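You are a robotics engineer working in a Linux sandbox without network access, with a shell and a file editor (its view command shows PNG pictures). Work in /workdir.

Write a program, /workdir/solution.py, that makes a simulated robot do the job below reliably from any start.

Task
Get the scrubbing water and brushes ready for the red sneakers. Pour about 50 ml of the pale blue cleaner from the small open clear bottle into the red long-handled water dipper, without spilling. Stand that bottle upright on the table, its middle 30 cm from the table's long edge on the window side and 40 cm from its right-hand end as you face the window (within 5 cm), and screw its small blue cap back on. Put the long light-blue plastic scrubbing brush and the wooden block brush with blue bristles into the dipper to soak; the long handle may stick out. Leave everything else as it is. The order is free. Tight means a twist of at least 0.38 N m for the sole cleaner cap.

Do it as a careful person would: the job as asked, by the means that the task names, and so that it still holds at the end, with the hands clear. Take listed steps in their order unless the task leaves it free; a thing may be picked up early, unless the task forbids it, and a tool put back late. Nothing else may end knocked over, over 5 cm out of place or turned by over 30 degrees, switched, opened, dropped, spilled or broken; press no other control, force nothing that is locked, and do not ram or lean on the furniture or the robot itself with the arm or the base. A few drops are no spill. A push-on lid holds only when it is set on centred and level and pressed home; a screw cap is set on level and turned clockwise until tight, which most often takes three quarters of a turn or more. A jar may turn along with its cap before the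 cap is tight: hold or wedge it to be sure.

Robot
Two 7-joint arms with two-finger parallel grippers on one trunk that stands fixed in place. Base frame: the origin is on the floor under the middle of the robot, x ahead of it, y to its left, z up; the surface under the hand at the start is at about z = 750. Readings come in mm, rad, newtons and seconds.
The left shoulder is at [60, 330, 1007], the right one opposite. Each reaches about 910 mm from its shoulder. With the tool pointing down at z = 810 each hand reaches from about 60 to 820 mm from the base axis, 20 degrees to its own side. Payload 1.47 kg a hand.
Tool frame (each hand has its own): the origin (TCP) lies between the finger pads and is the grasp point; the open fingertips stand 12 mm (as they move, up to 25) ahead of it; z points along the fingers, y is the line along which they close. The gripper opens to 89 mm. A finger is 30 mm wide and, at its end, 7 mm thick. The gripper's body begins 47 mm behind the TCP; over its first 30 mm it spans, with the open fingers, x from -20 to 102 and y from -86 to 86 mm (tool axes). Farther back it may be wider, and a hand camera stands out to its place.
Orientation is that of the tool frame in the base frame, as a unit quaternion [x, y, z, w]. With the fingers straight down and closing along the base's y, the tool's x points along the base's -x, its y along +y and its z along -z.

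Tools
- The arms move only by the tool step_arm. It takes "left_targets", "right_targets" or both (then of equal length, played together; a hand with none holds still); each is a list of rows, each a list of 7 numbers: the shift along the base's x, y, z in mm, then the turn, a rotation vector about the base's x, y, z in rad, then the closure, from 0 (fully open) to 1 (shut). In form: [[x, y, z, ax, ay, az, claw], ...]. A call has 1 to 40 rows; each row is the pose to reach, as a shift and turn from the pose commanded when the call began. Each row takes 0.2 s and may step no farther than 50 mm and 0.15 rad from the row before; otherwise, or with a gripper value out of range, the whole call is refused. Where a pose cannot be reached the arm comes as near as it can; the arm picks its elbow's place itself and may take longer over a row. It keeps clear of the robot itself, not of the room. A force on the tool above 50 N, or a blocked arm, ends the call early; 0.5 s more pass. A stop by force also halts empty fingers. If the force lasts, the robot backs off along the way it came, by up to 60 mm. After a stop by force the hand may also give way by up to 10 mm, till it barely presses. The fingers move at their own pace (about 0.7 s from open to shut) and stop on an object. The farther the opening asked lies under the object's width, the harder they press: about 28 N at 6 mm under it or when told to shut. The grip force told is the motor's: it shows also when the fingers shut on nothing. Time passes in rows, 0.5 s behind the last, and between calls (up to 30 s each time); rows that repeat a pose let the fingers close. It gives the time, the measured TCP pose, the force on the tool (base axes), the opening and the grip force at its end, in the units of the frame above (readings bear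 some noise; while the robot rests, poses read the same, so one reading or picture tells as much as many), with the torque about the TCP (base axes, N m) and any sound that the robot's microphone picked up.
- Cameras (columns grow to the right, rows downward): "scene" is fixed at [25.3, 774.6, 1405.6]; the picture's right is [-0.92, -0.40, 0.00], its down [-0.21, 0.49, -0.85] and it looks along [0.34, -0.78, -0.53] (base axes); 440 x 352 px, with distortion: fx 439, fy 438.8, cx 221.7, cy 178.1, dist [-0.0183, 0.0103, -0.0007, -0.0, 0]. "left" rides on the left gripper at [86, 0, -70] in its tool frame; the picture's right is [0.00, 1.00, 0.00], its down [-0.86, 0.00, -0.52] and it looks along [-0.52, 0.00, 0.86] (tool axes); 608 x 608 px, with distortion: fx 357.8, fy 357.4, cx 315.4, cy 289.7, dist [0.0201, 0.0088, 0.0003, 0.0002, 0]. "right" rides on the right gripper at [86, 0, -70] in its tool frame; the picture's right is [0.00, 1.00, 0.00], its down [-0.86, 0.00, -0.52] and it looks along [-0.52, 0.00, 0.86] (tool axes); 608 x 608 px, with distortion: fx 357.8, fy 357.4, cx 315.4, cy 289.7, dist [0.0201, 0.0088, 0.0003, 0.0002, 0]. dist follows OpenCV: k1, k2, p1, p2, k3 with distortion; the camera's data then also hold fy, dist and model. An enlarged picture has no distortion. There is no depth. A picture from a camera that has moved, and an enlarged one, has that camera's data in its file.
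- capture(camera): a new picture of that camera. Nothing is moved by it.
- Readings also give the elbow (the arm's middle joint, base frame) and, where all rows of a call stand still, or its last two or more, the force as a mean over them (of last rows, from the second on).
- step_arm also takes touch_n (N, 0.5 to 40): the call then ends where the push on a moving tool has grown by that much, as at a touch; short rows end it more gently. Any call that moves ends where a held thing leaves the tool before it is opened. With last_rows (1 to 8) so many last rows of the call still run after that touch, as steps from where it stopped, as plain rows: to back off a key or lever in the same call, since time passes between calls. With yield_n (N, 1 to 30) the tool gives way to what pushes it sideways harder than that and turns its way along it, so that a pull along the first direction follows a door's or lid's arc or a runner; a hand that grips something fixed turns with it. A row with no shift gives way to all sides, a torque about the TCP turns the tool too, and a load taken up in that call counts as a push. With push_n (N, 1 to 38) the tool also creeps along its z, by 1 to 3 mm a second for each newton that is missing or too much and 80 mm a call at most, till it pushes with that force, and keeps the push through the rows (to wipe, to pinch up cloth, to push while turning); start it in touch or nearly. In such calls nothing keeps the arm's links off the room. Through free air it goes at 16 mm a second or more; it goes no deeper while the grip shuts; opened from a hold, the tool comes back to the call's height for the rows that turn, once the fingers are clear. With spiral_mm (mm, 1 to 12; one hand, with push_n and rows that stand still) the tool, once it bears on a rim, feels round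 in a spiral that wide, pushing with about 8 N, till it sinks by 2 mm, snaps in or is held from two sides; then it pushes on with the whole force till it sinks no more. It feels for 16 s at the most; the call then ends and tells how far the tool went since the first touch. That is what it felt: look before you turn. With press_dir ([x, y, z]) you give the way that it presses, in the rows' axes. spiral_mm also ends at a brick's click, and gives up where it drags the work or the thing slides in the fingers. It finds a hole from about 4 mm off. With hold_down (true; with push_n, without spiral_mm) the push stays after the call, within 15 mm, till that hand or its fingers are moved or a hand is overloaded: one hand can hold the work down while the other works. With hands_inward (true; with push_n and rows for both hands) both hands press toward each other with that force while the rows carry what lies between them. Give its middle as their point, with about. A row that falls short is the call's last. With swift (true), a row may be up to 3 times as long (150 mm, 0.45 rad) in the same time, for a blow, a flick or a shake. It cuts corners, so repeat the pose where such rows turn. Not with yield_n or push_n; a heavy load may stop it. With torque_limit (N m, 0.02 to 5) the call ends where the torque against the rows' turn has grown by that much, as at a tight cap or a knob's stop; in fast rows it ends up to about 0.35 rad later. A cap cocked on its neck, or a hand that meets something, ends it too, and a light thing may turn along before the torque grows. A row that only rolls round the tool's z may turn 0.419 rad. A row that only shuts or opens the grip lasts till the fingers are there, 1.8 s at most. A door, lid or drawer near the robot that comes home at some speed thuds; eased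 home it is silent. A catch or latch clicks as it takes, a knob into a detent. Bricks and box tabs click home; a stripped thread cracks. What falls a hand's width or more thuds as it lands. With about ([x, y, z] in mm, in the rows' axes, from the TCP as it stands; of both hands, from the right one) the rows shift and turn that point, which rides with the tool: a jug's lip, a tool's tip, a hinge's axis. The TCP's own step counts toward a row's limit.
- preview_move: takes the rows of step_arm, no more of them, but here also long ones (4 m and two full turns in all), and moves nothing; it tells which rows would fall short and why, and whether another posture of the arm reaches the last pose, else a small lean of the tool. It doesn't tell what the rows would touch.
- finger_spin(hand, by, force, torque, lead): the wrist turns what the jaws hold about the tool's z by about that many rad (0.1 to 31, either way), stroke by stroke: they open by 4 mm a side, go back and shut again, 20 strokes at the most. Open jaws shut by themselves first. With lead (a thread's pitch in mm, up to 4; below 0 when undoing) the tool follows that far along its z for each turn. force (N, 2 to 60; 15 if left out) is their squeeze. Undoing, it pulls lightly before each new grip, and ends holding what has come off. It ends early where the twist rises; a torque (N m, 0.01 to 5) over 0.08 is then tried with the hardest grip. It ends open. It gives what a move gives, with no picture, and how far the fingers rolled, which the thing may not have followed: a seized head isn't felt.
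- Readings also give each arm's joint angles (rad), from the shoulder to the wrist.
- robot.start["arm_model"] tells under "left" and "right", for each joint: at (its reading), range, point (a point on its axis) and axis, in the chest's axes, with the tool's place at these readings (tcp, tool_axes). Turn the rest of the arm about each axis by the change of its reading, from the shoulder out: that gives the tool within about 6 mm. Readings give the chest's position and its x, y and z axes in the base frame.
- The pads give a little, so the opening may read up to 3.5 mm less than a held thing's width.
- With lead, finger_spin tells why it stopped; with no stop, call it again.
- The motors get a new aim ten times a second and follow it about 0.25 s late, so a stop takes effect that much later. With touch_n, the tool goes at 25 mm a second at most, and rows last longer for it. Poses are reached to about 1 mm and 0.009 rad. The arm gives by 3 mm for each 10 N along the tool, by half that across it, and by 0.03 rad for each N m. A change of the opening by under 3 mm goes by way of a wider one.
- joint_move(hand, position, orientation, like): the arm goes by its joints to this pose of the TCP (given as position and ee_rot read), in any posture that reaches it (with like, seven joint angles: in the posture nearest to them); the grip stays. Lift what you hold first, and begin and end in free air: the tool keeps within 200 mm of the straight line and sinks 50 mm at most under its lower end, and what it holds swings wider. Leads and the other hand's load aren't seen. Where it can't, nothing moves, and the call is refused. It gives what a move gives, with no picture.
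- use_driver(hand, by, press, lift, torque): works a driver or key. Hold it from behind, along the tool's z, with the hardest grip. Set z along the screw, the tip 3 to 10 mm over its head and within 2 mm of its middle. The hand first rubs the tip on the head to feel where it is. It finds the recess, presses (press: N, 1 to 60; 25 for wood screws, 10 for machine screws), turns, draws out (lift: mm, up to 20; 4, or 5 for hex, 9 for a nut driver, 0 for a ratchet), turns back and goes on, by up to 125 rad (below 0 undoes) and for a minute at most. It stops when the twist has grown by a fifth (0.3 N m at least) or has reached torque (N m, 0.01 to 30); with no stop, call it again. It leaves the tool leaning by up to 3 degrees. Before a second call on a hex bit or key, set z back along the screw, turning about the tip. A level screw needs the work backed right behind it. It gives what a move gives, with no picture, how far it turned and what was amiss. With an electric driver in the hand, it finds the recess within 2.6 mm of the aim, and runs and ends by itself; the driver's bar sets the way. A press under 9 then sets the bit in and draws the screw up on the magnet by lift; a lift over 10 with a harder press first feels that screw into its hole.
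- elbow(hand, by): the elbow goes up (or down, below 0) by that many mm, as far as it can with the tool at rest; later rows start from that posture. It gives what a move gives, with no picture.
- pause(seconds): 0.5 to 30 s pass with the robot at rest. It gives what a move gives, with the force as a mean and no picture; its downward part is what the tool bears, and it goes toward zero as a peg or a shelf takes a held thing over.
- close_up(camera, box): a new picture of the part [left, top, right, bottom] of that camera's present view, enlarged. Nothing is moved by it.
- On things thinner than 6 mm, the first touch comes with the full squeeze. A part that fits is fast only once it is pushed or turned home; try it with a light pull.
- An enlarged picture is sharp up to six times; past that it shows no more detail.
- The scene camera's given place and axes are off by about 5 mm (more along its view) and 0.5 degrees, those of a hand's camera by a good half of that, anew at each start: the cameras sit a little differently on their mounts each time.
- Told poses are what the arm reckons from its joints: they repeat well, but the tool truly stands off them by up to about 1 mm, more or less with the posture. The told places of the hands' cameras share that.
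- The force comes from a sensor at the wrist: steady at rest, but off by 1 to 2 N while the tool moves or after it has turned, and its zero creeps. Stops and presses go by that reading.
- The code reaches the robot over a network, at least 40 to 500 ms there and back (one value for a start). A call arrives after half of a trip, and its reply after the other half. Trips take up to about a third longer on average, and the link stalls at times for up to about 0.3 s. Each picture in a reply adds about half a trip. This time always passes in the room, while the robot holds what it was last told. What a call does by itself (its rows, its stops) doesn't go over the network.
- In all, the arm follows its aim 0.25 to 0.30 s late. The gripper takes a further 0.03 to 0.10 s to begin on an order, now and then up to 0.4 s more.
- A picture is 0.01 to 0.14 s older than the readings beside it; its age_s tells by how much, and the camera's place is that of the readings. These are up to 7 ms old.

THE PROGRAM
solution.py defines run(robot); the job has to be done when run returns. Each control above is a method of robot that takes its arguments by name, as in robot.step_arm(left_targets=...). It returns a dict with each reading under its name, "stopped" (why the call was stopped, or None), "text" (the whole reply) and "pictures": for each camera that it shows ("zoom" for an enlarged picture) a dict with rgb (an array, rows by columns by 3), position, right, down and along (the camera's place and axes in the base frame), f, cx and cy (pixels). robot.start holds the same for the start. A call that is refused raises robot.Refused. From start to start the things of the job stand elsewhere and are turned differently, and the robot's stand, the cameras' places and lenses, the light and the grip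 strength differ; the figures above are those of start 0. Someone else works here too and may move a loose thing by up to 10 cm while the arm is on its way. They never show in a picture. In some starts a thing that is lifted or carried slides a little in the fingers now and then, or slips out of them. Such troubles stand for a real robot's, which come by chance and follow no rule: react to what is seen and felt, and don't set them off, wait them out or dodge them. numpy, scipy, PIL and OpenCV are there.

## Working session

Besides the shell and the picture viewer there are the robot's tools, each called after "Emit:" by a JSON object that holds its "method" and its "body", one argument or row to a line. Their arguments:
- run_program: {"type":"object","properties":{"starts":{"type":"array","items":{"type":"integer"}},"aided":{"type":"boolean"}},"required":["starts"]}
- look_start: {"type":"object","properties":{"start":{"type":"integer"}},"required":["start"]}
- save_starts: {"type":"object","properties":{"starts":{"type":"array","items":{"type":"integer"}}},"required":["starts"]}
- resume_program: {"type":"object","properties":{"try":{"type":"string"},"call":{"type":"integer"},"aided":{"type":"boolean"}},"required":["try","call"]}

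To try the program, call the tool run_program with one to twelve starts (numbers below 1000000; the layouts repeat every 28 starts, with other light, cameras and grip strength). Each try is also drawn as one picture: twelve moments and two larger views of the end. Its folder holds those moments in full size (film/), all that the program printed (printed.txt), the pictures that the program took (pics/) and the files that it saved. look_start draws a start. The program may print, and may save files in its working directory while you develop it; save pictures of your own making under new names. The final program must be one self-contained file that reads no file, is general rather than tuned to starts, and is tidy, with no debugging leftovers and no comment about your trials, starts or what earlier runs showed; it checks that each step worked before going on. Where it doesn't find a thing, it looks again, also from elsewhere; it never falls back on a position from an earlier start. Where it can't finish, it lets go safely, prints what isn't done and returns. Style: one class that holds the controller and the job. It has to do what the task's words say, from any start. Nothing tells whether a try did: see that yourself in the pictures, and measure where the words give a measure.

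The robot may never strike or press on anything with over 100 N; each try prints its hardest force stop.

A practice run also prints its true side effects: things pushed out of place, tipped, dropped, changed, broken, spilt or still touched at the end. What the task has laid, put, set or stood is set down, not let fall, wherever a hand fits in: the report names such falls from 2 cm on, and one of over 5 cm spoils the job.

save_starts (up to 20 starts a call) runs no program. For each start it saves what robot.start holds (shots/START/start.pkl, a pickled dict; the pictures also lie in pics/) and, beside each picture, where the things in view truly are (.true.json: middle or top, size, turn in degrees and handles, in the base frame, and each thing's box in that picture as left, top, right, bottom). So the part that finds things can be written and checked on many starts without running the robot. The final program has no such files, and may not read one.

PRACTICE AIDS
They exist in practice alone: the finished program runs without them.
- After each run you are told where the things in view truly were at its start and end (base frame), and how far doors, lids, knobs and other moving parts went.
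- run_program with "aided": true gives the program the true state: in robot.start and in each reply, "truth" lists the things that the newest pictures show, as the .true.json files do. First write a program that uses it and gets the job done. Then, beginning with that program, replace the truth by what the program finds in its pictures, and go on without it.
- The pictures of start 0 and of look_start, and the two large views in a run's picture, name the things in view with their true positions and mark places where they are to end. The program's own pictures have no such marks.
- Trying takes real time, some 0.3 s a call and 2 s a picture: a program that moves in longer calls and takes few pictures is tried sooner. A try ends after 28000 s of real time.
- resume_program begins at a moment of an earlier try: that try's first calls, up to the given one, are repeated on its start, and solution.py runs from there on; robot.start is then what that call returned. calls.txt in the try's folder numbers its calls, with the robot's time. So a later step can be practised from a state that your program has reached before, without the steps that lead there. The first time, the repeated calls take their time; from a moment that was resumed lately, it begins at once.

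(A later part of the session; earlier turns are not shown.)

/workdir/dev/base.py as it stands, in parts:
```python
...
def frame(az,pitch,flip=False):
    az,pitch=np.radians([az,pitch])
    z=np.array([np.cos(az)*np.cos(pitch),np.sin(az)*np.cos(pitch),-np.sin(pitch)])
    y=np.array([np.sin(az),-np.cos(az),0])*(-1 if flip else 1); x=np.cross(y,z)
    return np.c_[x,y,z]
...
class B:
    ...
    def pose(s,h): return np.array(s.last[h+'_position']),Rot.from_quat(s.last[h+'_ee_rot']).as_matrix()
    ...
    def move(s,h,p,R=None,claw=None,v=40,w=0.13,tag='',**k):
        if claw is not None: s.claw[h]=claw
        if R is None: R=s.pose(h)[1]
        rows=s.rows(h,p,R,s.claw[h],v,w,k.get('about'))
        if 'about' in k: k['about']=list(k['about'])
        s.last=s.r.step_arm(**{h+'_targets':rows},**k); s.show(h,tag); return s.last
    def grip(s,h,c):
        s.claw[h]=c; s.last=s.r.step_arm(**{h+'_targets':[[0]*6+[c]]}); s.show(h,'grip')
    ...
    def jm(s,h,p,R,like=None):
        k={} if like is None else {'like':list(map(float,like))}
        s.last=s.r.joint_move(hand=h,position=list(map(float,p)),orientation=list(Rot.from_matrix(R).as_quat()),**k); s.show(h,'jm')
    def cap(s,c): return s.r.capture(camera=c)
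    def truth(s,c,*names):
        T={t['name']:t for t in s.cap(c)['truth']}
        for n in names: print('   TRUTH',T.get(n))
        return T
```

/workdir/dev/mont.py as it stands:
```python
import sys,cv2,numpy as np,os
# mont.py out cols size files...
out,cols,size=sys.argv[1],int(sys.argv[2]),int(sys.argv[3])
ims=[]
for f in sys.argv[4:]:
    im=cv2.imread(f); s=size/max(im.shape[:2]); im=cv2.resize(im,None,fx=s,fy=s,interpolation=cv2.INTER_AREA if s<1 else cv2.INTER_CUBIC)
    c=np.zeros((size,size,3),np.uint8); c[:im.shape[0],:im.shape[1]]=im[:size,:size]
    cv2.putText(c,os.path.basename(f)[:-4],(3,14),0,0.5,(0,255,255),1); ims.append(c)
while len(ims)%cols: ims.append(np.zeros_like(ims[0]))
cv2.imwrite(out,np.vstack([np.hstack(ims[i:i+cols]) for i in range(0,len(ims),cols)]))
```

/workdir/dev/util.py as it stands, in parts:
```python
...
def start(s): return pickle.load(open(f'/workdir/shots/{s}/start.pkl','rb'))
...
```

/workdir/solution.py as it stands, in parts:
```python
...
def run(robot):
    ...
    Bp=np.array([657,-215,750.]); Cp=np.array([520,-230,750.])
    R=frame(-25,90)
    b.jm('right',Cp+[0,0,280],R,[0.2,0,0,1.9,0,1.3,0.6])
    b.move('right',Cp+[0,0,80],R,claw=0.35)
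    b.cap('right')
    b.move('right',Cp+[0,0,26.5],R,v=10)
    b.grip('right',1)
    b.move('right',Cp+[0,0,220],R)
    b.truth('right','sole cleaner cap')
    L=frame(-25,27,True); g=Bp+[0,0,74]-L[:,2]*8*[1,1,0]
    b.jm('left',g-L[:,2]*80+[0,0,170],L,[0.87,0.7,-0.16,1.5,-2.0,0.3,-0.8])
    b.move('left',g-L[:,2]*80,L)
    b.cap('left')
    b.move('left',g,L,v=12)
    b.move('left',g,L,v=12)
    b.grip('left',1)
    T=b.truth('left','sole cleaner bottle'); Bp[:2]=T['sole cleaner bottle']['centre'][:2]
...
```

Emit:
{"method": "resume_program", "body": {
  "try": "005_start0",
  "call": 62,
  "aided": true
}}

```text
start 0: the program crashed; ended at 141 s after 8 calls; force stops 0; side effects: sole cleaner/cap is still touched; picture: runs/006_start0/film.png
truly, at the start (base frame, mm): sole cleaner bottle middle [637.0, -106.0, 808.0], turned 133.0 degrees; red water dipper middle [368.0, -41.0, 812.0], turned -125.0 degrees; right table top top [606.0, -380.0, 750.0], turned -90.0 degrees; blue scrubbing brush middle [389.0, 197.0, 765.0], turned -111.0 degrees; blue-bristled block brush middle [295.0, 120.0, 771.0], turned -90.0 degrees; soap pump middle [499.0, 102.0, 912.0], slid to -0.0 (shut 0.0, open 10.0); pump top middle [498.0, 106.0, 823.0], turned -90.0 degrees; white spray cap middle [589.0, 68.0, 867.0], turned -102.0 degrees; soap pump bottle middle [498.0, 106.0, 813.0], turned -90.0 degrees; white cleaner spray button middle [592.0, 111.0, 856.0], slid to -0.0 (shut 0.0, open 4.0); clear spray cap middle [592.0, 111.0, 848.0], turned -90.0 degrees; phone middle [396.0, -352.0, 755.0], turned -95.0 degrees; waterproofing spray can middle [589.0, 68.0, 805.0], turned -102.0 degrees; sole cleaner cap middle [520.0, -230.0, 757.0],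 turned -90.0 degrees; white cleaner spray middle [592.0, 111.0, 798.0], turned -90.0 degrees; right red sneaker middle [535.0, 353.0, 801.0], turned -41.0 degrees
truly, at the end (base frame, mm): sole cleaner bottle middle [657.0, -215.0, 808.0], turned 127.0 degrees; red water dipper middle [368.0, -41.0, 812.0], turned -125.0 degrees; right table top top [606.0, -380.0, 750.0], turned -90.0 degrees; blue scrubbing brush middle [389.0, 197.0, 765.0], turned -111.0 degrees; blue-bristled block brush middle [295.0, 120.0, 771.0], turned -90.0 degrees; sole cleaner cap middle [520.0, -230.0, 951.0], turned -90.0 degrees; glass jar middle [665.0, -415.0, 836.0], turned -90.0 degrees; phone middle [396.0, -352.0, 755.0], turned -95.0 degrees; soap pump middle [499.0, 102.0, 912.0], slid to -0.0 (shut 0.0, open 10.0); white spray cap middle [589.0, 68.0, 867.0], turned -102.0 degrees; pump top middle [498.0, 106.0, 823.0], turned -90.0 degrees; waterproofing spray can middle [589.0, 68.0, 805.0], turned -102.0 degrees; white cleaner spray button middle [592.0, 111.0, 856.0], slid to -0.0 (shut 0.0, open 4.0); clear spray cap middle [592.0, 111.0, 848.0], turned -90.0 degrees; left red sneaker middle [754.0, 6.0, 834.0], turned 5.0 degrees; soap pump bottle middle [498.0, 106.0, 813.0], turned -90.0 degrees
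truly, parts that move: soap pump slides from 0 (shut) to 10 (open) mm: -0 at the start, -0 to -0 on the way, -0 at the end; white cleaner spray button slides from 0 (shut) to 4 (open) mm: -0 at the start, -0 to -0 on the way, -0 at the end; small spray bottle trigger turns from 0 (shut) to 20 (open) degrees: -0 at the start, -0 to -0 on the way, -0 at the end
jm t 133.0 right [520.3, -230.3, 1029.9] F [0.4, 0.5, 0.1] T [-0.04, 0.11, -0.08] w 88.7 0.1 q [0.082, -0.026, 0.131, 1.888, 0.003, 1.279, 0.649]   []
 t 134.7 right [520.0, -229.7, 831.1] F [0.5, 0.5, 0.5] T [-0.03, 0.09, -0.09] w 58.0 0.1 q [0.19, 0.202, 0.023, 2.218, -0.003, 0.721, 0.651]   []
 t 137.0 right [520.2, -230.1, 775.4] F [0.3, 0.2, 0.2] T [-0.01, 0.08, -0.08] w 58.0 0.1 q [0.192, 0.326, 0.021, 2.241, -0.009, 0.574, 0.654]   []
grip t 138.3 right [519.8, -230.1, 775.5] F [0.4, 0.4, 0.1] T [-0.03, 0.09, -0.08] w 29.9 27.6 q [0.192, 0.325, 0.021, 2.243, -0.009, 0.572, 0.654]   []
 t 140.0 right [519.3, -230.3, 969.6] F [0.6, 0.1, -0.1] T [0.01, 0.14, -0.09] w 29.9 28.2 q [0.188, 0.0, 0.024, 2.032, 0.0, 1.108, 0.649]   []
   TRUTH {'name': 'sole cleaner cap', 'centre': [520.0, -230.0, 952.0], 'size': [30.0, 30.0, 14.0], 'yaw': -90.0, 'tilt': 0, 'foot_top_z': [945.0, 959.0]}
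Traceback (most recent call last):
  File "solution.py", line 70, in run
    b.jm('left',g-L[:,2]*80+[0,0,170],L,[0.87,0.7,-0.16,1.5,-2.0,0.3,-0.8])
    ~~~~^^^^^^^^^^^^^^^^^^^^^^^^^^^^^^^^^^^^^^^^^^^^^^^^^^^^^^^^^^^^^^^^^^^
  File "solution.py", line 52, in jm
    s.last=s.r.joint_move(hand=h,position=list(map(float,p)),orientation=list(Rot.from_matrix(R).as_quat()),**k); s.show(h,'jm')
           ~~~~~~~~~~~~~~^^^^^^^^^^^^^^^^^^^^^^^^^^^^^^^^^^^^^^^^^^^^^^^^^^^^^^^^^^^^^^^^^^^^^^^^^^^^^^^^^^^^^^^
Refused: it found no way there; nothing moved
```

```bash
cd /workdir && sed -i "s/    b.truth('right','sole cleaner cap')/    b.move('right',[600,-400,1030],R)/" solution.py
```

```text
(no output)
```

Emit:
{"method": "resume_program", "body": {
  "try": "005_start0",
  "call": 62,
  "aided": true
}}

```text
start 0: the program ran to its end; ended at 200 s after 48 calls; force stops 0; side effects: sole cleaner is still touched; picture: runs/007_start0/film.png
truly, at the start (base frame, mm): sole cleaner bottle middle [637.0, -106.0, 808.0], turned 133.0 degrees; red water dipper middle [368.0, -41.0, 812.0], turned -125.0 degrees; right table top top [606.0, -380.0, 750.0], turned -90.0 degrees; blue scrubbing brush middle [389.0, 197.0, 765.0], turned -111.0 degrees; blue-bristled block brush middle [295.0, 120.0, 771.0], turned -90.0 degrees; soap pump middle [499.0, 102.0, 912.0], slid to -0.0 (shut 0.0, open 10.0); pump top middle [498.0, 106.0, 823.0], turned -90.0 degrees; white spray cap middle [589.0, 68.0, 867.0], turned -102.0 degrees; soap pump bottle middle [498.0, 106.0, 813.0], turned -90.0 degrees; white cleaner spray button middle [592.0, 111.0, 856.0], slid to -0.0 (shut 0.0, open 4.0); clear spray cap middle [592.0, 111.0, 848.0], turned -90.0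 degrees; phone middle [396.0, -352.0, 755.0], turned -95.0 degrees; waterproofing spray can middle [589.0, 68.0, 805.0], turned -102.0 degrees; sole cleaner cap middle [520.0, -230.0, 757.0], turned -90.0 degrees; white cleaner spray middle [592.0, 111.0, 798.0], turned -90.0 degrees; right red sneaker middle [535.0, 353.0, 801.0], turned -41.0 degrees
truly, at the end (base frame, mm): sole cleaner bottle middle [657.0, -215.0, 808.0], turned 126.0 degrees; red water dipper middle [368.0, -41.0, 812.0], turned -125.0 degrees; right table top top [606.0, -380.0, 750.0], turned -90.0 degrees; blue scrubbing brush middle [389.0, 197.0, 765.0], turned -111.0 degrees; blue-bristled block brush middle [295.0, 120.0, 771.0], turned -90.0 degrees; sole cleaner cap middle [657.0, -215.0, 862.0], turned -32.0 degrees; glass jar middle [665.0, -415.0, 836.0], turned -90.0 degrees; left red sneaker middle [754.0, 6.0, 834.0], turned 5.0 degrees; waterproofing spray can middle [589.0, 68.0, 805.0], turned -102.0 degrees; white spray cap middle [589.0, 68.0, 867.0], turned -102.0 degrees; phone middle [396.0, -352.0, 755.0], turned -95.0 degrees; clear spray cap middle [592.0, 111.0, 848.0], turned -90.0 degrees; white cleaner spray middle [592.0, 111.0, 798.0], turned -90.0 degrees; white cleaner spray button middle [592.0, 111.0, 856.0], slid to -0.0 (shut 0.0, open 4.0); soap pump bottle middle [498.0, 106.0, 813.0], turned -90.0 degrees; pump top middle [498.0, 106.0, 823.0], turned -90.0 degrees
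truly, parts that move: soap pump slides from 0 (shut) to 10 (open) mm: -0 at the start, -0 to -0 on the way, -0 at the end; white cleaner spray button slides from 0 (shut) to 4 (open) mm: -0 at the start, -0 to -0 on the way, -0 at the end; small spray bottle trigger turns from 0 (shut) to 20 (open) degrees: -0 at the start, -0 to -0 on the way, -0 at the end
4] F [0.7, 0.4, 0.0] T [-0.01, -0.03, -0.02] w 43.2 27.9 q [0.817, 1.004, -0.113, 1.208, -2.035, 0.265, -0.853]   []
   TRUTH {'name': 'sole cleaner cap', 'centre': [657.0, -215.0, 863.0], 'size': [30.0, 30.0, 14.0], 'yaw': 45.0, 'tilt': 0, 'foot_top_z': [856.0, 870.0]}
   TRUTH {'name': 'sole cleaner bottle', 'centre': [657.0, -215.0, 808.0], 'size': [44.0, 44.0, 116.0], 'yaw': 127.0, 'tilt': 0, 'foot_top_z': [750.0, 866.0]}
grip t 187.3 right [656.7, -214.6, 878.5] F [0.2, -0.1, 0.1] T [0.01, 0.05, 0.0] w 40.0 0.1 q [0.344, 0.553, -0.192, 1.55, 0.115, 1.051, 1.342]   []
 t 189.3 right [656.9, -215.2, 876.0] F [0.3, -0.1, 0.1] T [0.02, 0.04, 0.0] w 40.0 0.1 q [0.127, 0.552, 0.08, 1.548, -0.051, 1.047, -0.127]   []
grip t 190.4 right [656.5, -215.2, 875.6] F [0.0, 0.0, 0.4] T [0.02, 0.02, 0.0] w 29.3 28.0 q [0.127, 0.552, 0.08, 1.552, -0.051, 1.045, -0.127]   []
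every row is in reach
turn t 195.1 right [656.8, -215.0, 875.0] F [-0.1, 0.0, 0.3] T [-0.02, 0.07, 0.0] w 29.3 27.7 q [0.309, 0.555, -0.15, 1.553, 0.093, 1.044, 1.126] STOP stopped in row 18 (right hand): the torque grew by the amount asked; the commanded pose is now the measured one []
 t 195.1 left [650.6, -212.3, 823.4] F [-0.8, 0.0, -0.5] T [-0.05, -0.17, 0.01] w 43.2 27.9 q [0.813, 1.004, -0.112, 1.203, -2.054, 0.257, -0.843] STOP stopped in row 18 (right hand): the torque grew by the amount asked; the commanded pose is now the measured one []
   TRUTH {'name': 'sole cleaner cap', 'centre': [657.0, -215.0, 862.0], 'size': [30.0, 30.0, 14.0], 'yaw': -32.0, 'tilt': 0, 'foot_top_z': [855.0, 869.0]}
   TRUTH {'name': 'sole cleaner bottle', 'centre': [657.0, -215.0, 808.0], 'size': [44.0, 44.0, 116.0], 'yaw': 126.0, 'tilt': 0, 'foot_top_z': [750.0, 866.0]}
 t 197.1 right [657.0, -214.6, 875.0] F [0.1, -0.1, 0.0] T [0.0, 0.03, -0.01] w 29.3 27.5 q [0.309, 0.555, -0.15, 1.552, 0.093, 1.042, 1.126]   []
grip t 198.2 right [657.0, -214.6, 875.0] F [0.0, 0.0, 0.1] T [0.0, 0.01, 0.0] w 53.6 0.0 q [0.309, 0.555, -0.15, 1.552, 0.093, 1.042, 1.126]   []
 t 199.9 right [657.1, -215.5, 1000.5] F [0.3, -0.2, -0.1] T [0.03, 0.06, 0.0] w 53.6 0.1 q [0.304, 0.482, -0.159, 1.306, 0.075, 1.361, 1.138]   []
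   TRUTH {'name': 'sole cleaner cap', 'centre': [657.0, -215.0, 862.0], 'size': [30.0, 30.0, 14.0], 'yaw': -32.0, 'tilt': 0, 'foot_top_z': [855.0, 869.0]}
   TRUTH {'name': 'sole cleaner bottle', 'centre': [657.0, -215.0, 808.0], 'size': [44.0, 44.0, 116.0], 'yaw': 126.0, 'tilt': 0, 'foot_top_z': [750.0, 866.0]}
```

```bash
cd /workdir/runs/007_start0; sed "s/'size': [^]]*\], //; s/'name': //" printed.txt | cut -c1-175 | sed -n 7,52p; cd pics; ls *.png | tr '\n' ' '; python3 /workdir/dev/mont.py /workdir/dev/v.png 4 450 $(ls *.png | grep -v 000_ | tail -12)
```

```text
jm t 144.6 left [585.9, -182.5, 1030.6] F [-0.9, 0.1, -0.1] T [0.0, -0.07, 0.03] w 88.7 0.1 q [0.899, 0.436, -0.161, 1.641, -1.532, 0.253, -1.401]   []
 t 146.5 left [586.0, -181.2, 860.1] F [-1.1, 0.5, -0.4] T [-0.05, -0.12, 0.0] w 88.7 0.0 q [0.894, 0.705, -0.12, 1.602, -2.194, 0.356, -0.67]   []
 t 148.9 left [650.4, -212.2, 824.5] F [-0.8, 0.3, -0.4] T [-0.04, -0.11, 0.0] w 88.7 0.1 q [0.813, 1.002, -0.113, 1.206, -2.047, 0.258, -0.846]   []
 t 149.8 left [650.2, -212.1, 823.1] F [-0.9, 0.0, -0.6] T [-0.04, -0.12, 0.05] w 88.7 0.1 q [0.819, 1.004, -0.113, 1.21, -2.035, 0.267, -0.852]   []
grip t 151.8 left [650.3, -212.1, 823.4] F [-1.0, 0.2, -0.4] T [-0.02, -0.11, 0.03] w 43.2 28.0 q [0.817, 1.002, -0.113, 1.208, -2.035, 0.267, -0.852]   []
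   TRUTH {'sole cleaner bottle', 'centre': [657.0, -215.0, 808.0], 'yaw': 127.0, 'tilt': 0, 'foot_top_z': [750.0, 866.0]}
 t 154.4 right [656.8, -215.6, 949.8] F [0.5, 0.3, -0.5] T [-0.02, 0.13, -0.09] w 29.9 28.0 q [0.134, 0.489, 0.073, 1.431, -0.038, 1.225, -0.136]   []
every row is in reach
 t 156.1 right [657.6, -215.1, 912.1] F [0.6, 0.4, -0.1] T [-0.03, 0.13, -0.07] w 29.9 27.9 q [0.134, 0.511, 0.072, 1.506, -0.038, 1.119, -0.134]   []
 t 158.5 right [656.7, -214.7, 895.6] F [0.5, 0.5, -0.1] T [-0.05, 0.1, -0.08] w 29.9 27.9 q [0.136, 0.531, 0.072, 1.525, -0.042, 1.093, -0.131]   []
 t 161.0 right [656.5, -215.0, 885.3] F [-0.2, -0.3, 0.2] T [-0.01, 0.07, 0.01] w 29.9 28.0 q [0.136, 0.539, 0.07, 1.541, -0.042, 1.065, -0.131] STOP stopped in row 9 (right h
   TRUTH {'sole cleaner cap', 'centre': [657.0, -215.0, 866.0], 'yaw': -45.0, 'tilt': 0, 'foot_top_z': [859.0, 873.0]}
every row is in reach
turn t 166.5 right [657.1, -214.5, 884.5] F [-1.3, -0.8, 2.9] T [-0.04, 0.11, 0.02] w 29.9 27.9 q [0.344, 0.546, -0.195, 1.545, 0.117, 1.061, 1.34]   []
 t 166.5 left [650.9, -211.8, 823.4] F [0.9, 0.7, -0.6] T [-0.03, -0.09, 0.0] w 43.2 27.5 q [0.817, 1.004, -0.113, 1.208, -2.037, 0.265, -0.852]   []
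   TRUTH {'sole cleaner cap', 'centre': [657.0, -215.0, 865.0], 'yaw': -135.0, 'tilt': 0, 'foot_top_z': [858.0, 872.0]}
   TRUTH {'sole cleaner bottle', 'centre': [657.0, -215.0, 808.0], 'yaw': 127.0, 'tilt': 0, 'foot_top_z': [750.0, 866.0]}
grip t 167.9 right [656.0, -214.9, 882.2] F [0.2, -0.1, 0.0] T [0.0, 0.05, -0.01] w 40.0 0.0 q [0.346, 0.545, -0.195, 1.552, 0.117, 1.054, 1.342]   []
 t 169.8 right [657.0, -215.1, 882.4] F [0.1, 0.1, 0.1] T [-0.01, 0.01, 0.0] w 40.0 0.0 q [0.133, 0.541, 0.075, 1.548, -0.049, 1.054, -0.134]   []
grip t 171.0 right [656.8, -215.1, 882.4] F [0.3, -0.2, -0.1] T [-0.01, 0.03, -0.01] w 29.6 28.4 q [0.133, 0.541, 0.073, 1.548, -0.047, 1.054, -0.131]   []
every row is in reach
turn t 175.9 right [657.0, -214.8, 881.4] F [-1.8, -0.6, 3.0] T [-0.04, 0.12, 0.02] w 29.6 27.9 q [0.346, 0.552, -0.195, 1.545, 0.113, 1.058, 1.344]   []
 t 175.9 left [650.8, -211.9, 823.4] F [0.4, 0.7, -0.4] T [-0.05, -0.06, -0.02] w 43.2 27.6 q [0.817, 1.004, -0.113, 1.208, -2.037, 0.265, -0.852]   []
   TRUTH {'sole cleaner cap', 'centre': [657.0, -215.0, 864.0], 'yaw': 135.0, 'tilt': 0, 'foot_top_z': [857.0, 871.0]}
   TRUTH {'sole cleaner bottle', 'centre': [657.0, -215.0, 808.0], 'yaw': 127.0, 'tilt': 0, 'foot_top_z': [750.0, 866.0]}
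grip t 177.3 right [657.2, -214.7, 879.4] F [0.2, 0.0, -0.1] T [-0.01, 0.04, 0.0] w 39.7 0.0 q [0.346, 0.553, -0.195, 1.548, 0.113, 1.052, 1.344]   []
 t 179.2 right [656.7, -214.9, 879.1] F [0.1, -0.2, 0.1] T [0.02, 0.03, 0.0] w 39.7 0.1 q [0.129, 0.546, 0.079, 1.55, -0.049, 1.051, -0.131]   []
grip t 180.5 right [656.8, -215.0, 879.3] F [0.3, -0.3, 0.2] T [0.01, 0.05, 0.01] w 29.9 27.9 q [0.129, 0.546, 0.077, 1.55, -0.049, 1.051, -0.129]   []
every row is in reach
turn t 185.4 right [656.9, -214.5, 878.5] F [-1.8, -0.6, 4.5] T [0.01, 0.14, 0.02] w 29.9 27.9 q [0.342, 0.555, -0.192, 1.55, 0.115, 1.049, 1.342]   []
 t 185.4 left [650.9, -211.7, 823.4] F [0.7, 0.4, 0.0] T [-0.01, -0.03, -0.02] w 43.2 27.9 q [0.817, 1.004, -0.113, 1.208, -2.035, 0.265, -0.853]   []
   TRUTH {'sole cleaner cap', 'centre': [657.0, -215.0, 863.0], 'yaw': 45.0, 'tilt': 0, 'foot_top_z': [856.0, 870.0]}
   TRUTH {'sole cleaner bottle', 'centre': [657.0, -215.0, 808.0], 'yaw': 127.0, 'tilt': 0, 'foot_top_z': [750.0, 866.0]}
grip t 187.3 right [656.7, -214.6, 878.5] F [0.2, -0.1, 0.1] T [0.01, 0.05, 0.0] w 40.0 0.1 q [0.344, 0.553, -0.192, 1.55, 0.115, 1.051, 1.342]   []
 t 189.3 right [656.9, -215.2, 876.0] F [0.3, -0.1, 0.1] T [0.02, 0.04, 0.0] w 40.0 0.1 q [0.127, 0.552, 0.08, 1.548, -0.051, 1.047, -0.127]   []
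grip t 190.4 right [656.5, -215.2, 875.6] F [0.0, 0.0, 0.4] T [0.02, 0.02, 0.0] w 29.3 28.0 q [0.127, 0.552, 0.08, 1.552, -0.051, 1.045, -0.127]   []
every row is in reach
turn t 195.1 right [656.8, -215.0, 875.0] F [-0.1, 0.0, 0.3] T [-0.02, 0.07, 0.0] w 29.3 27.7 q [0.309, 0.555, -0.15, 1.553, 0.093, 1.044, 1.126] STOP stopped in row 18 (right
 t 195.1 left [650.6, -212.3, 823.4] F [-0.8, 0.0, -0.5] T [-0.05, -0.17, 0.01] w 43.2 27.9 q [0.813, 1.004, -0.112, 1.203, -2.054, 0.257, -0.843] STOP stopped in row 18 (righ
   TRUTH {'sole cleaner cap', 'centre': [657.0, -215.0, 862.0], 'yaw': -32.0, 'tilt': 0, 'foot_top_z': [855.0, 869.0]}
   TRUTH {'sole cleaner bottle', 'centre': [657.0, -215.0, 808.0], 'yaw': 126.0, 'tilt': 0, 'foot_top_z': [750.0, 866.0]}
 t 197.1 right [657.0, -214.6, 875.0] F [0.1, -0.1, 0.0] T [0.0, 0.03, -0.01] w 29.3 27.5 q [0.309, 0.555, -0.15, 1.552, 0.093, 1.042, 1.126]   []
grip t 198.2 right [657.0, -214.6, 875.0] F [0.0, 0.0, 0.1] T [0.0, 0.01, 0.0] w 53.6 0.0 q [0.309, 0.555, -0.15, 1.552, 0.093, 1.042, 1.126]   []
 t 199.9 right [657.1, -215.5, 1000.5] F [0.3, -0.2, -0.1] T [0.03, 0.06, 0.0] w 53.6 0.1 q [0.304, 0.482, -0.159, 1.306, 0.075, 1.361, 1.138]   []
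   TRUTH {'sole cleaner cap', 'centre': [657.0, -215.0, 862.0], 'yaw': -32.0, 'tilt': 0, 'foot_top_z': [855.0, 869.0]}
   TRUTH {'sole cleaner bottle', 'centre': [657.0, -215.0, 808.0], 'yaw': 126.0, 'tilt': 0, 'foot_top_z': [750.0, 866.0]}
087_right.png 095_left.png 099_left.png 104_right.png 105_left.png 108_left.png 109_scene.png 112_left.png 119_left.png 126_left.png 133_left.png 137_left.png 
```

View /workdir/dev/v.png

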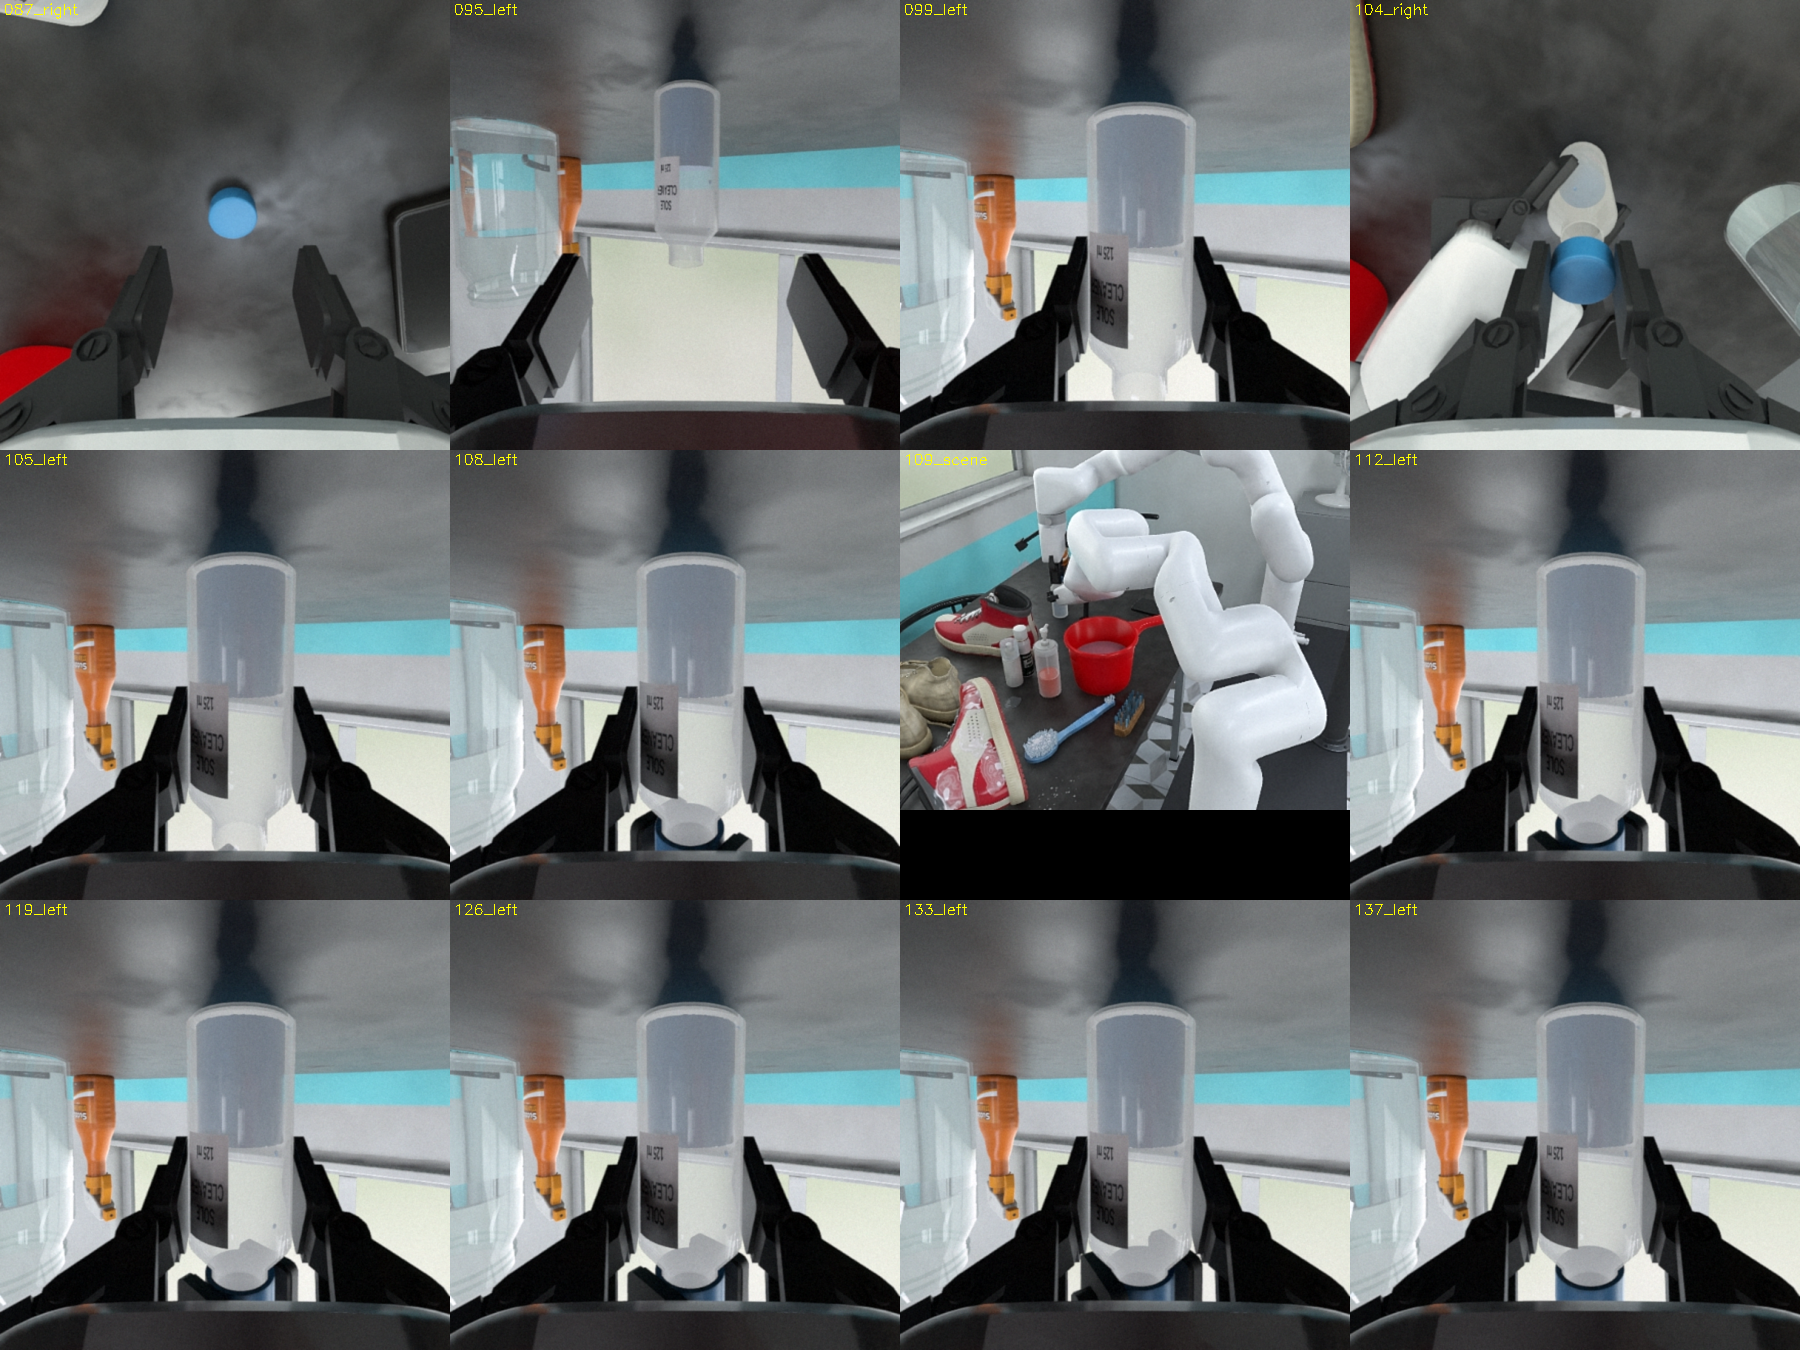

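```bash
cd /workdir && cat dev/base.py > solution.py; cat >> solution.py <<'E'
def run(robot):
    b=B(robot)
    T={t['name']:t for t in robot.start['truth']}
    o=np.array(T['red water dipper']['centre'])-[368,-41,812]
    b.jm('right',[620,-420,1150],frame(0,59),[0,0,0,1.5,0,1,0]); b.cap('right')
    b.move('right',[620,-130,1150],frame(0,59)); b.cap('right')
    b.move('right',[380,-300,1150],frame(0,59)); b.cap('right')
    b.jm('left',[560,150,1150],frame(0,59),[0,0,0,1.5,0,1,0]); b.cap('left')
    b.move('left',[330,30,1150],frame(0,59)); b.cap('left')
    C=np.array([404,20,750.])+o
    K=np.array([295,120,750.])+o
    tip=10 if o[1]>0 else 27
    R=frame(90,90)
    b.move('left',K+[0,0,250],R,claw=0.35)
    t=b.truth('left','blue-bristled block brush')['blue-bristled block brush']
    b.move('left',K+[0,0,100],R); b.cap('left')
    b.move('left',K+[0,0,tip+23],R,v=15)
    b.grip('left',1)
    b.move('left',K+[0,0,230],R)
    b.truth('left','blue-bristled block brush')
    R=frame(45,80)
    b.move('left',C+[0,0,200],R)
    b.move('left',C+[0,0,110],R,v=25)
    b.move('left',C+[0,0,30],R,v=5,touch_n=3)
    b.truth('left','blue-bristled block brush','red water dipper')
    b.grip('left',0.52)
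    b.move('left',C+[0,0,200],R,v=20)
    b.truth('left','blue-bristled block brush','red water dipper')
    u=np.array([np.cos(np.radians(69)),np.sin(np.radians(69)),0]); Lp=np.array([389,197,750.])+o
    g=Lp-u*20; R=frame(69,70); tcp=g+[0,0,7]-R[:,2]*24.5
    b.move('left',tcp+[0,0,200],R,claw=0.5)
    b.truth('left','blue scrubbing brush')
    b.move('left',tcp+[0,0,50],R); b.cap('left')
    b.move('left',tcp,R,v=12)
    b.grip('left',1)
    b.move('left',tcp+[0,0,270],R)
    b.truth('left','blue scrubbing brush')
    tipl=R.T@(Lp+u*117-tcp)
    R2=frame(-45,70+48); u2=np.array([.707,-.707,0]); p=C+u2*48+[0,0,3]-R2@tipl
    b.move('left',p+[0,0,190],R2)
    b.move('left',p+[0,0,50],R2,v=25)
    b.move('left',p+[0,0,-3],R2,v=4,touch_n=2)
    b.truth('left','blue scrubbing brush','blue-bristled block brush')
    b.grip('left',0.6)
    b.move('left',b.pose('left')[0]-R2[:,2]*80+[0,0,60],R2,v=25)
    b.last=robot.pause(seconds=2)
    b.truth('left','blue scrubbing brush','blue-bristled block brush','red water dipper')
    b.cap('scene')
E
```

```text
(no output)
```

Emit:
{"method": "run_program", "body": {
  "starts": [3,12],
  "aided": true
}}

```text
start 3: the program ran to its end; ended at 67 s after 42 calls; force stops 0; side effects: none; picture: runs/008_start3/film.png
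truly, at the start (base frame, mm): sole cleaner bottle middle [570.0, -102.0, 808.0], turned 153.0 degrees; red water dipper middle [318.0, 9.0, 812.0], turned -125.0 degrees; right table top top [556.0, -330.0, 750.0], turned -90.0 degrees; blue scrubbing brush middle [339.0, 247.0, 765.0], turned -111.0 degrees; blue-bristled block brush middle [245.0, 170.0, 771.0], turned -90.0 degrees; soap pump middle [449.0, 152.0, 912.0], slid to -0.0 (shut 0.0, open 10.0); pump top middle [448.0, 156.0, 823.0], turned -90.0 degrees; white spray cap middle [539.0, 118.0, 867.0], turned -102.0 degrees; white cleaner spray button middle [542.0, 161.0, 856.0], slid to -0.0 (shut 0.0, open 4.0); clear spray cap middle [542.0, 161.0, 848.0], turned -90.0 degrees; soap pump bottle middle [448.0, 156.0, 813.0], turned -90.0 degrees; sole cleaner cap middle [470.0, -180.0, 757.0], turned -90.0 degrees; phone middle [346.0, -302.0, 755.0], turned -95.0 degrees; waterproofing spray can middle [539.0, 118.0, 805.0], turned -102.0 degrees; white cleaner spray middle [542.0, 161.0, 798.0], turned -90.0 degrees; right red sneaker middle [485.0, 403.0, 801.0], turned -41.0 degrees
truly, at the end (base frame, mm): sole cleaner bottle middle [570.0, -102.0, 808.0], turned 153.0 degrees; red water dipper middle [317.0, 10.0, 812.0], turned -125.0 degrees; right table top top [556.0, -330.0, 750.0], turned -90.0 degrees; blue scrubbing brush middle [331.0, 92.0, 867.0], turned 128.0 degrees; blue-bristled block brush middle [346.0, 78.0, 815.0], turned -134.0 degrees; soap pump middle [449.0, 152.0, 912.0], slid to -0.0 (shut 0.0, open 10.0); pump top middle [448.0, 156.0, 823.0], turned -90.0 degrees; white spray cap middle [539.0, 118.0, 867.0], turned -102.0 degrees; soap pump bottle middle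 [448.0, 156.0, 813.0], turned -90.0 degrees; white cleaner spray button middle [542.0, 161.0, 856.0], slid to -0.0 (shut 0.0, open 4.0); clear spray cap middle [542.0, 161.0, 848.0], turned -90.0 degrees; waterproofing spray can middle [539.0, 118.0, 805.0], turned -102.0 degrees; white cleaner spray middle [542.0, 161.0, 798.0], turned -90.0 degrees; sole cleaner cap middle [470.0, -180.0, 757.0], turned -90.0 degrees; phone middle [346.0, -302.0, 755.0], turned -95.0 degrees; right red sneaker middle [485.0, 403.0, 801.0], turned -41.0 degrees
truly, parts that move: soap pump slides from 0 (shut) to 10 (open) mm: -0 at the start, -0 to -0 on the way, -0 at the end; white cleaner spray button slides from 0 (shut) to 4 (open) mm: -0 at the start, -0 to -0 on the way, -0 at the end; small spray bottle trigger turns from 0 (shut) to 20 (open) degrees: -0 at the start, -0 to -0 on the way, -0 at the end
 left [328.5, 220.6, 829.9] F [-0.3, 0.1, -0.3] T [-0.02, -0.03, -0.01] w 44.1 0.1 q [-0.175, -0.426, 0.827, 2.808, -0.058, 0.719, 1.841]   []
 t 46.5 left [329.4, 220.4, 779.4] F [-0.8, 1.8, 0.2] T [-0.22, -0.07, -0.07] w 44.1 0.1 q [-0.415, -0.222, 1.021, 2.834, -0.297, 0.52, 2.058]   []
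grip t 47.9 left [329.6, 220.4, 779.8] F [-1.2, 0.6, 0.0] T [-0.04, -0.15, -0.11] w 21.9 27.3 q [-0.415, -0.222, 1.021, 2.833, -0.295, 0.522, 2.058]   []
 t 50.2 left [328.4, 220.5, 1049.7] F [-0.3, 0.0, -0.8] T [-0.02, -0.03, -0.01] w 21.9 28.0 q [-0.07, -0.73, 0.529, 2.374, -0.007, 1.422, 1.548]   []
   TRUTH {'name': 'blue scrubbing brush', 'centre': [338.0, 247.0, 1036.0], 'size': [235.0, 49.0, 30.0], 'yaw': -111.0, 'tilt': 1, 'foot_top_z': [1020.0, 1052.0]}
 t 54.9 left [335.1, 88.6, 1072.0] F [-0.2, -0.5, -0.2] T [0.08, -0.01, -0.03] w 21.9 27.6 q [0.293, 0.044, 0.456, 1.676, -0.035, 1.913, -0.033]   []
 t 56.9 left [334.9, 89.4, 931.0] F [-0.4, -0.4, -0.1] T [0.06, -0.06, -0.04] w 21.9 28.1 q [0.298, 0.105, 0.45, 2.016, -0.058, 1.52, -0.005]   []
 t 59.5 left [334.3, 89.4, 905.3] F [-0.3, -0.1, -0.4] T [0.07, 0.03, -0.03] w 21.9 27.8 q [0.304, 0.136, 0.45, 2.058, -0.072, 1.45, 0.002] STOP stopped in row 9 (left hand): the force on the tool changed by as much as was asked; the commanded pose now lies on the row's line, as far along as the tool got []
   TRUTH {'name': 'blue scrubbing brush', 'centre': [340.0, 84.0, 875.0], 'size': [235.0, 49.0, 30.0], 'yaw': 135.0, 'tilt': 48, 'foot_top_z': [778.0, 972.0]}
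   TRUTH {'name': 'blue-bristled block brush', 'centre': [345.0, 79.0, 817.0], 'size': [112.0, 34.0, 43.0], 'yaw': -135.0, 'tilt': 121, 'foot_top_z': [791.0, 843.0]}
grip t 61.2 left [334.4, 89.3, 905.3] F [-0.1, -0.3, -0.4] T [0.06, 0.0, -0.03] w 35.7 0.2 q [0.304, 0.136, 0.45, 2.058, -0.072, 1.45, 0.002]   []
 t 63.3 left [361.3, 62.5, 1036.2] F [-0.2, -0.5, -0.1] T [0.06, -0.02, -0.04] w 35.7 0.1 q [0.33, 0.18, 0.459, 1.621, -0.077, 1.845, 0.009]   []
   TRUTH {'name': 'blue scrubbing brush', 'centre': [331.0, 92.0, 867.0], 'size': [235.0, 49.0, 30.0], 'yaw': 128.0, 'tilt': 33, 'foot_top_z': [789.0, 945.0]}
   TRUTH {'name': 'blue-bristled block brush', 'centre': [346.0, 78.0, 815.0], 'size': [112.0, 34.0, 43.0], 'yaw': -134.0, 'tilt': 114, 'foot_top_z': [790.0, 840.0]}
   TRUTH {'name': 'red water dipper', 'centre': [317.0, 10.0, 812.0], 'size': [296.0, 153.0, 124.0], 'yaw': -125.0, 'tilt': 0, 'foot_top_z': [750.0, 874.0], 'handles': [[273.0, -52.0, 865.0]]}

start 12: the program ran to its end; ended at 69 s after 42 calls; force stops 0; side effects: none; picture: runs/008_start12/film.png
truly, at the start (base frame, mm): sole cleaner bottle middle [612.0, -181.0, 808.0], turned 24.0 degrees; red water dipper middle [368.0, -91.0, 812.0], turned -125.0 degrees; right table top top [606.0, -430.0, 750.0], turned -90.0 degrees; blue scrubbing brush middle [389.0, 147.0, 765.0], turned -111.0 degrees; blue-bristled block brush middle [295.0, 70.0, 771.0], turned -90.0 degrees; soap pump middle [499.0, 52.0, 912.0], slid to -0.0 (shut 0.0, open 10.0); pump top middle [498.0, 56.0, 823.0], turned -90.0 degrees; white spray cap middle [589.0, 18.0, 867.0], turned -102.0 degrees; soap pump bottle middle [498.0, 56.0, 813.0], turned -90.0 degrees; white cleaner spray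 button middle [592.0, 61.0, 856.0], slid to -0.0 (shut 0.0, open 4.0); clear spray cap middle [592.0, 61.0, 848.0], turned -90.0 degrees; waterproofing spray can middle [589.0, 18.0, 805.0], turned -102.0 degrees; white cleaner spray middle [592.0, 61.0, 798.0], turned -90.0 degrees; right red sneaker middle [535.0, 303.0, 801.0], turned -41.0 degrees; sole cleaner cap middle [520.0, -280.0, 757.0], turned -90.0 degrees
truly, at the end (base frame, mm): sole cleaner bottle middle [612.0, -181.0, 808.0], turned 24.0 degrees; red water dipper middle [365.0, -90.0, 812.0], turned -125.0 degrees; right table top top [606.0, -430.0, 750.0], turned -90.0 degrees; blue scrubbing brush middle [378.0, -8.0, 869.0], turned 129.0 degrees; blue-bristled block brush middle [390.0, -11.0, 813.0], turned -143.0 degrees; soap pump middle [499.0, 52.0, 912.0], slid to -0.0 (shut 0.0, open 10.0); pump top middle [498.0, 56.0, 823.0], turned -90.0 degrees; white spray cap middle [589.0, 18.0, 867.0], turned -102.0 degrees; soap pump bottle middle [498.0, 56.0, 813.0], turned -90.0 degrees; white cleaner spray button middle [592.0, 61.0, 856.0], slid to -0.0 (shut 0.0, open 4.0); clear spray cap middle [592.0, 61.0, 848.0], turned -90.0 degrees; waterproofing spray can middle [589.0, 18.0, 805.0], turned -102.0 degrees; white cleaner spray middle [592.0, 61.0, 798.0], turned -90.0 degrees; sole cleaner cap middle [520.0, -280.0, 757.0], turned -90.0 degrees; right red sneaker middle [535.0, 303.0, 801.0], turned -41.0 degrees; phone middle [396.0, -402.0, 755.0], turned -95.0 degrees
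truly, parts that move: soap pump slides from 0 (shut) to 10 (open) mm: -0 at the start, -0 to -0 on the way, -0 at the end; white cleaner spray button slides from 0 (shut) to 4 (open) mm: -0 at the start, -0 to -0 on the way, -0 at the end; small spray bottle trigger turns from 0 (shut) to 20 (open) degrees: -0 at the start, -0 to -0 on the way, -0 at the end

 t 45.5 left [378.8, 120.6, 829.9] F [0.1, 0.0, 0.1] T [-0.01, 0.01, 0.0] w 44.4 0.1 q [-0.946, -0.302, 1.682, 2.449, -0.045, 0.789, 1.96]   []
 t 47.9 left [379.2, 120.1, 779.4] F [-1.0, 0.9, 0.0] T [-0.1, -0.09, -0.1] w 44.4 0.1 q [-1.218, -0.415, 1.981, 2.48, 0.105, 0.627, 1.881]   []
grip t 49.4 left [379.1, 120.2, 780.2] F [-0.8, 1.8, 0.7] T [0.01, -0.17, -0.15] w 22.0 28.1 q [-1.234, -0.4, 1.991, 2.478, 0.082, 0.628, 1.899]   []
 t 51.6 left [379.3, 120.6, 1049.6] F [0.3, 0.2, -0.4] T [-0.05, 0.03, 0.0] w 21.5 27.8 q [-0.372, -0.475, 0.944, 2.077, 0.033, 1.405, 1.703]   []
   TRUTH {'name': 'blue scrubbing brush', 'centre': [390.0, 149.0, 1034.0], 'size': [235.0, 49.0, 30.0], 'yaw': -111.0, 'tilt': 4, 'foot_top_z': [1011.0, 1056.0]}
 t 56.5 left [384.4, -11.9, 1070.9] F [0.5, -0.1, -0.4] T [0.01, 0.07, 0.02] w 21.5 27.9 q [0.195, 0.658, 1.061, 1.091, -0.405, 2.131, 0.36]   []
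 t 58.6 left [384.6, -10.5, 932.2] F [-0.1, -0.1, 0.0] T [0.0, -0.02, -0.01] w 21.5 27.7 q [0.04, 0.703, 1.068, 1.511, -0.447, 1.749, 0.375]   []
 t 61.4 left [385.6, -10.8, 903.7] F [0.0, -0.6, 0.8] T [-0.03, -0.02, -0.02] w 21.5 27.7 q [0.054, 0.731, 1.037, 1.548, -0.469, 1.695, 0.384] STOP stopped in row 10 (left hand): the force on the tool changed by as much as was asked; the commanded pose now lies on the row's line, as far along as the tool got []
   TRUTH {'name': 'blue scrubbing brush', 'centre': [392.0, -17.0, 870.0], 'size': [235.0, 49.0, 30.0], 'yaw': 135.0, 'tilt': 52, 'foot_top_z': [768.0, 972.0]}
   TRUTH {'name': 'blue-bristled block brush', 'centre': [388.0, -13.0, 812.0], 'size': [112.0, 34.0, 43.0], 'yaw': -142.0, 'tilt': 110, 'foot_top_z': [781.0, 844.0]}
grip t 63.2 left [385.7, -10.7, 902.5] F [-0.2, -0.4, 0.3] T [0.03, -0.04, -0.04] w 35.7 0.0 q [0.054, 0.733, 1.035, 1.55, -0.469, 1.693, 0.384]   []
 t 65.3 left [412.7, -37.1, 1033.1] F [0.0, -0.1, -0.1] T [0.01, -0.01, -0.01] w 35.7 0.0 q [0.34, 0.787, 0.948, 0.934, -0.468, 2.126, 0.323]   []
   TRUTH {'name': 'blue scrubbing brush', 'centre': [378.0, -8.0, 869.0], 'size': [235.0, 49.0, 30.0], 'yaw': 129.0, 'tilt': 32, 'foot_top_z': [794.0, 945.0]}
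   TRUTH {'name': 'blue-bristled block brush', 'centre': [390.0, -11.0, 813.0], 'size': [112.0, 34.0, 43.0], 'yaw': -143.0, 'tilt': 108, 'foot_top_z': [790.0, 836.0]}
   TRUTH {'name': 'red water dipper', 'centre': [365.0, -90.0, 812.0], 'size': [296.0, 153.0, 124.0], 'yaw': -125.0, 'tilt': 0, 'foot_top_z': [750.0, 874.0], 'handles': [[321.0, -151.0, 865.0]]}
```

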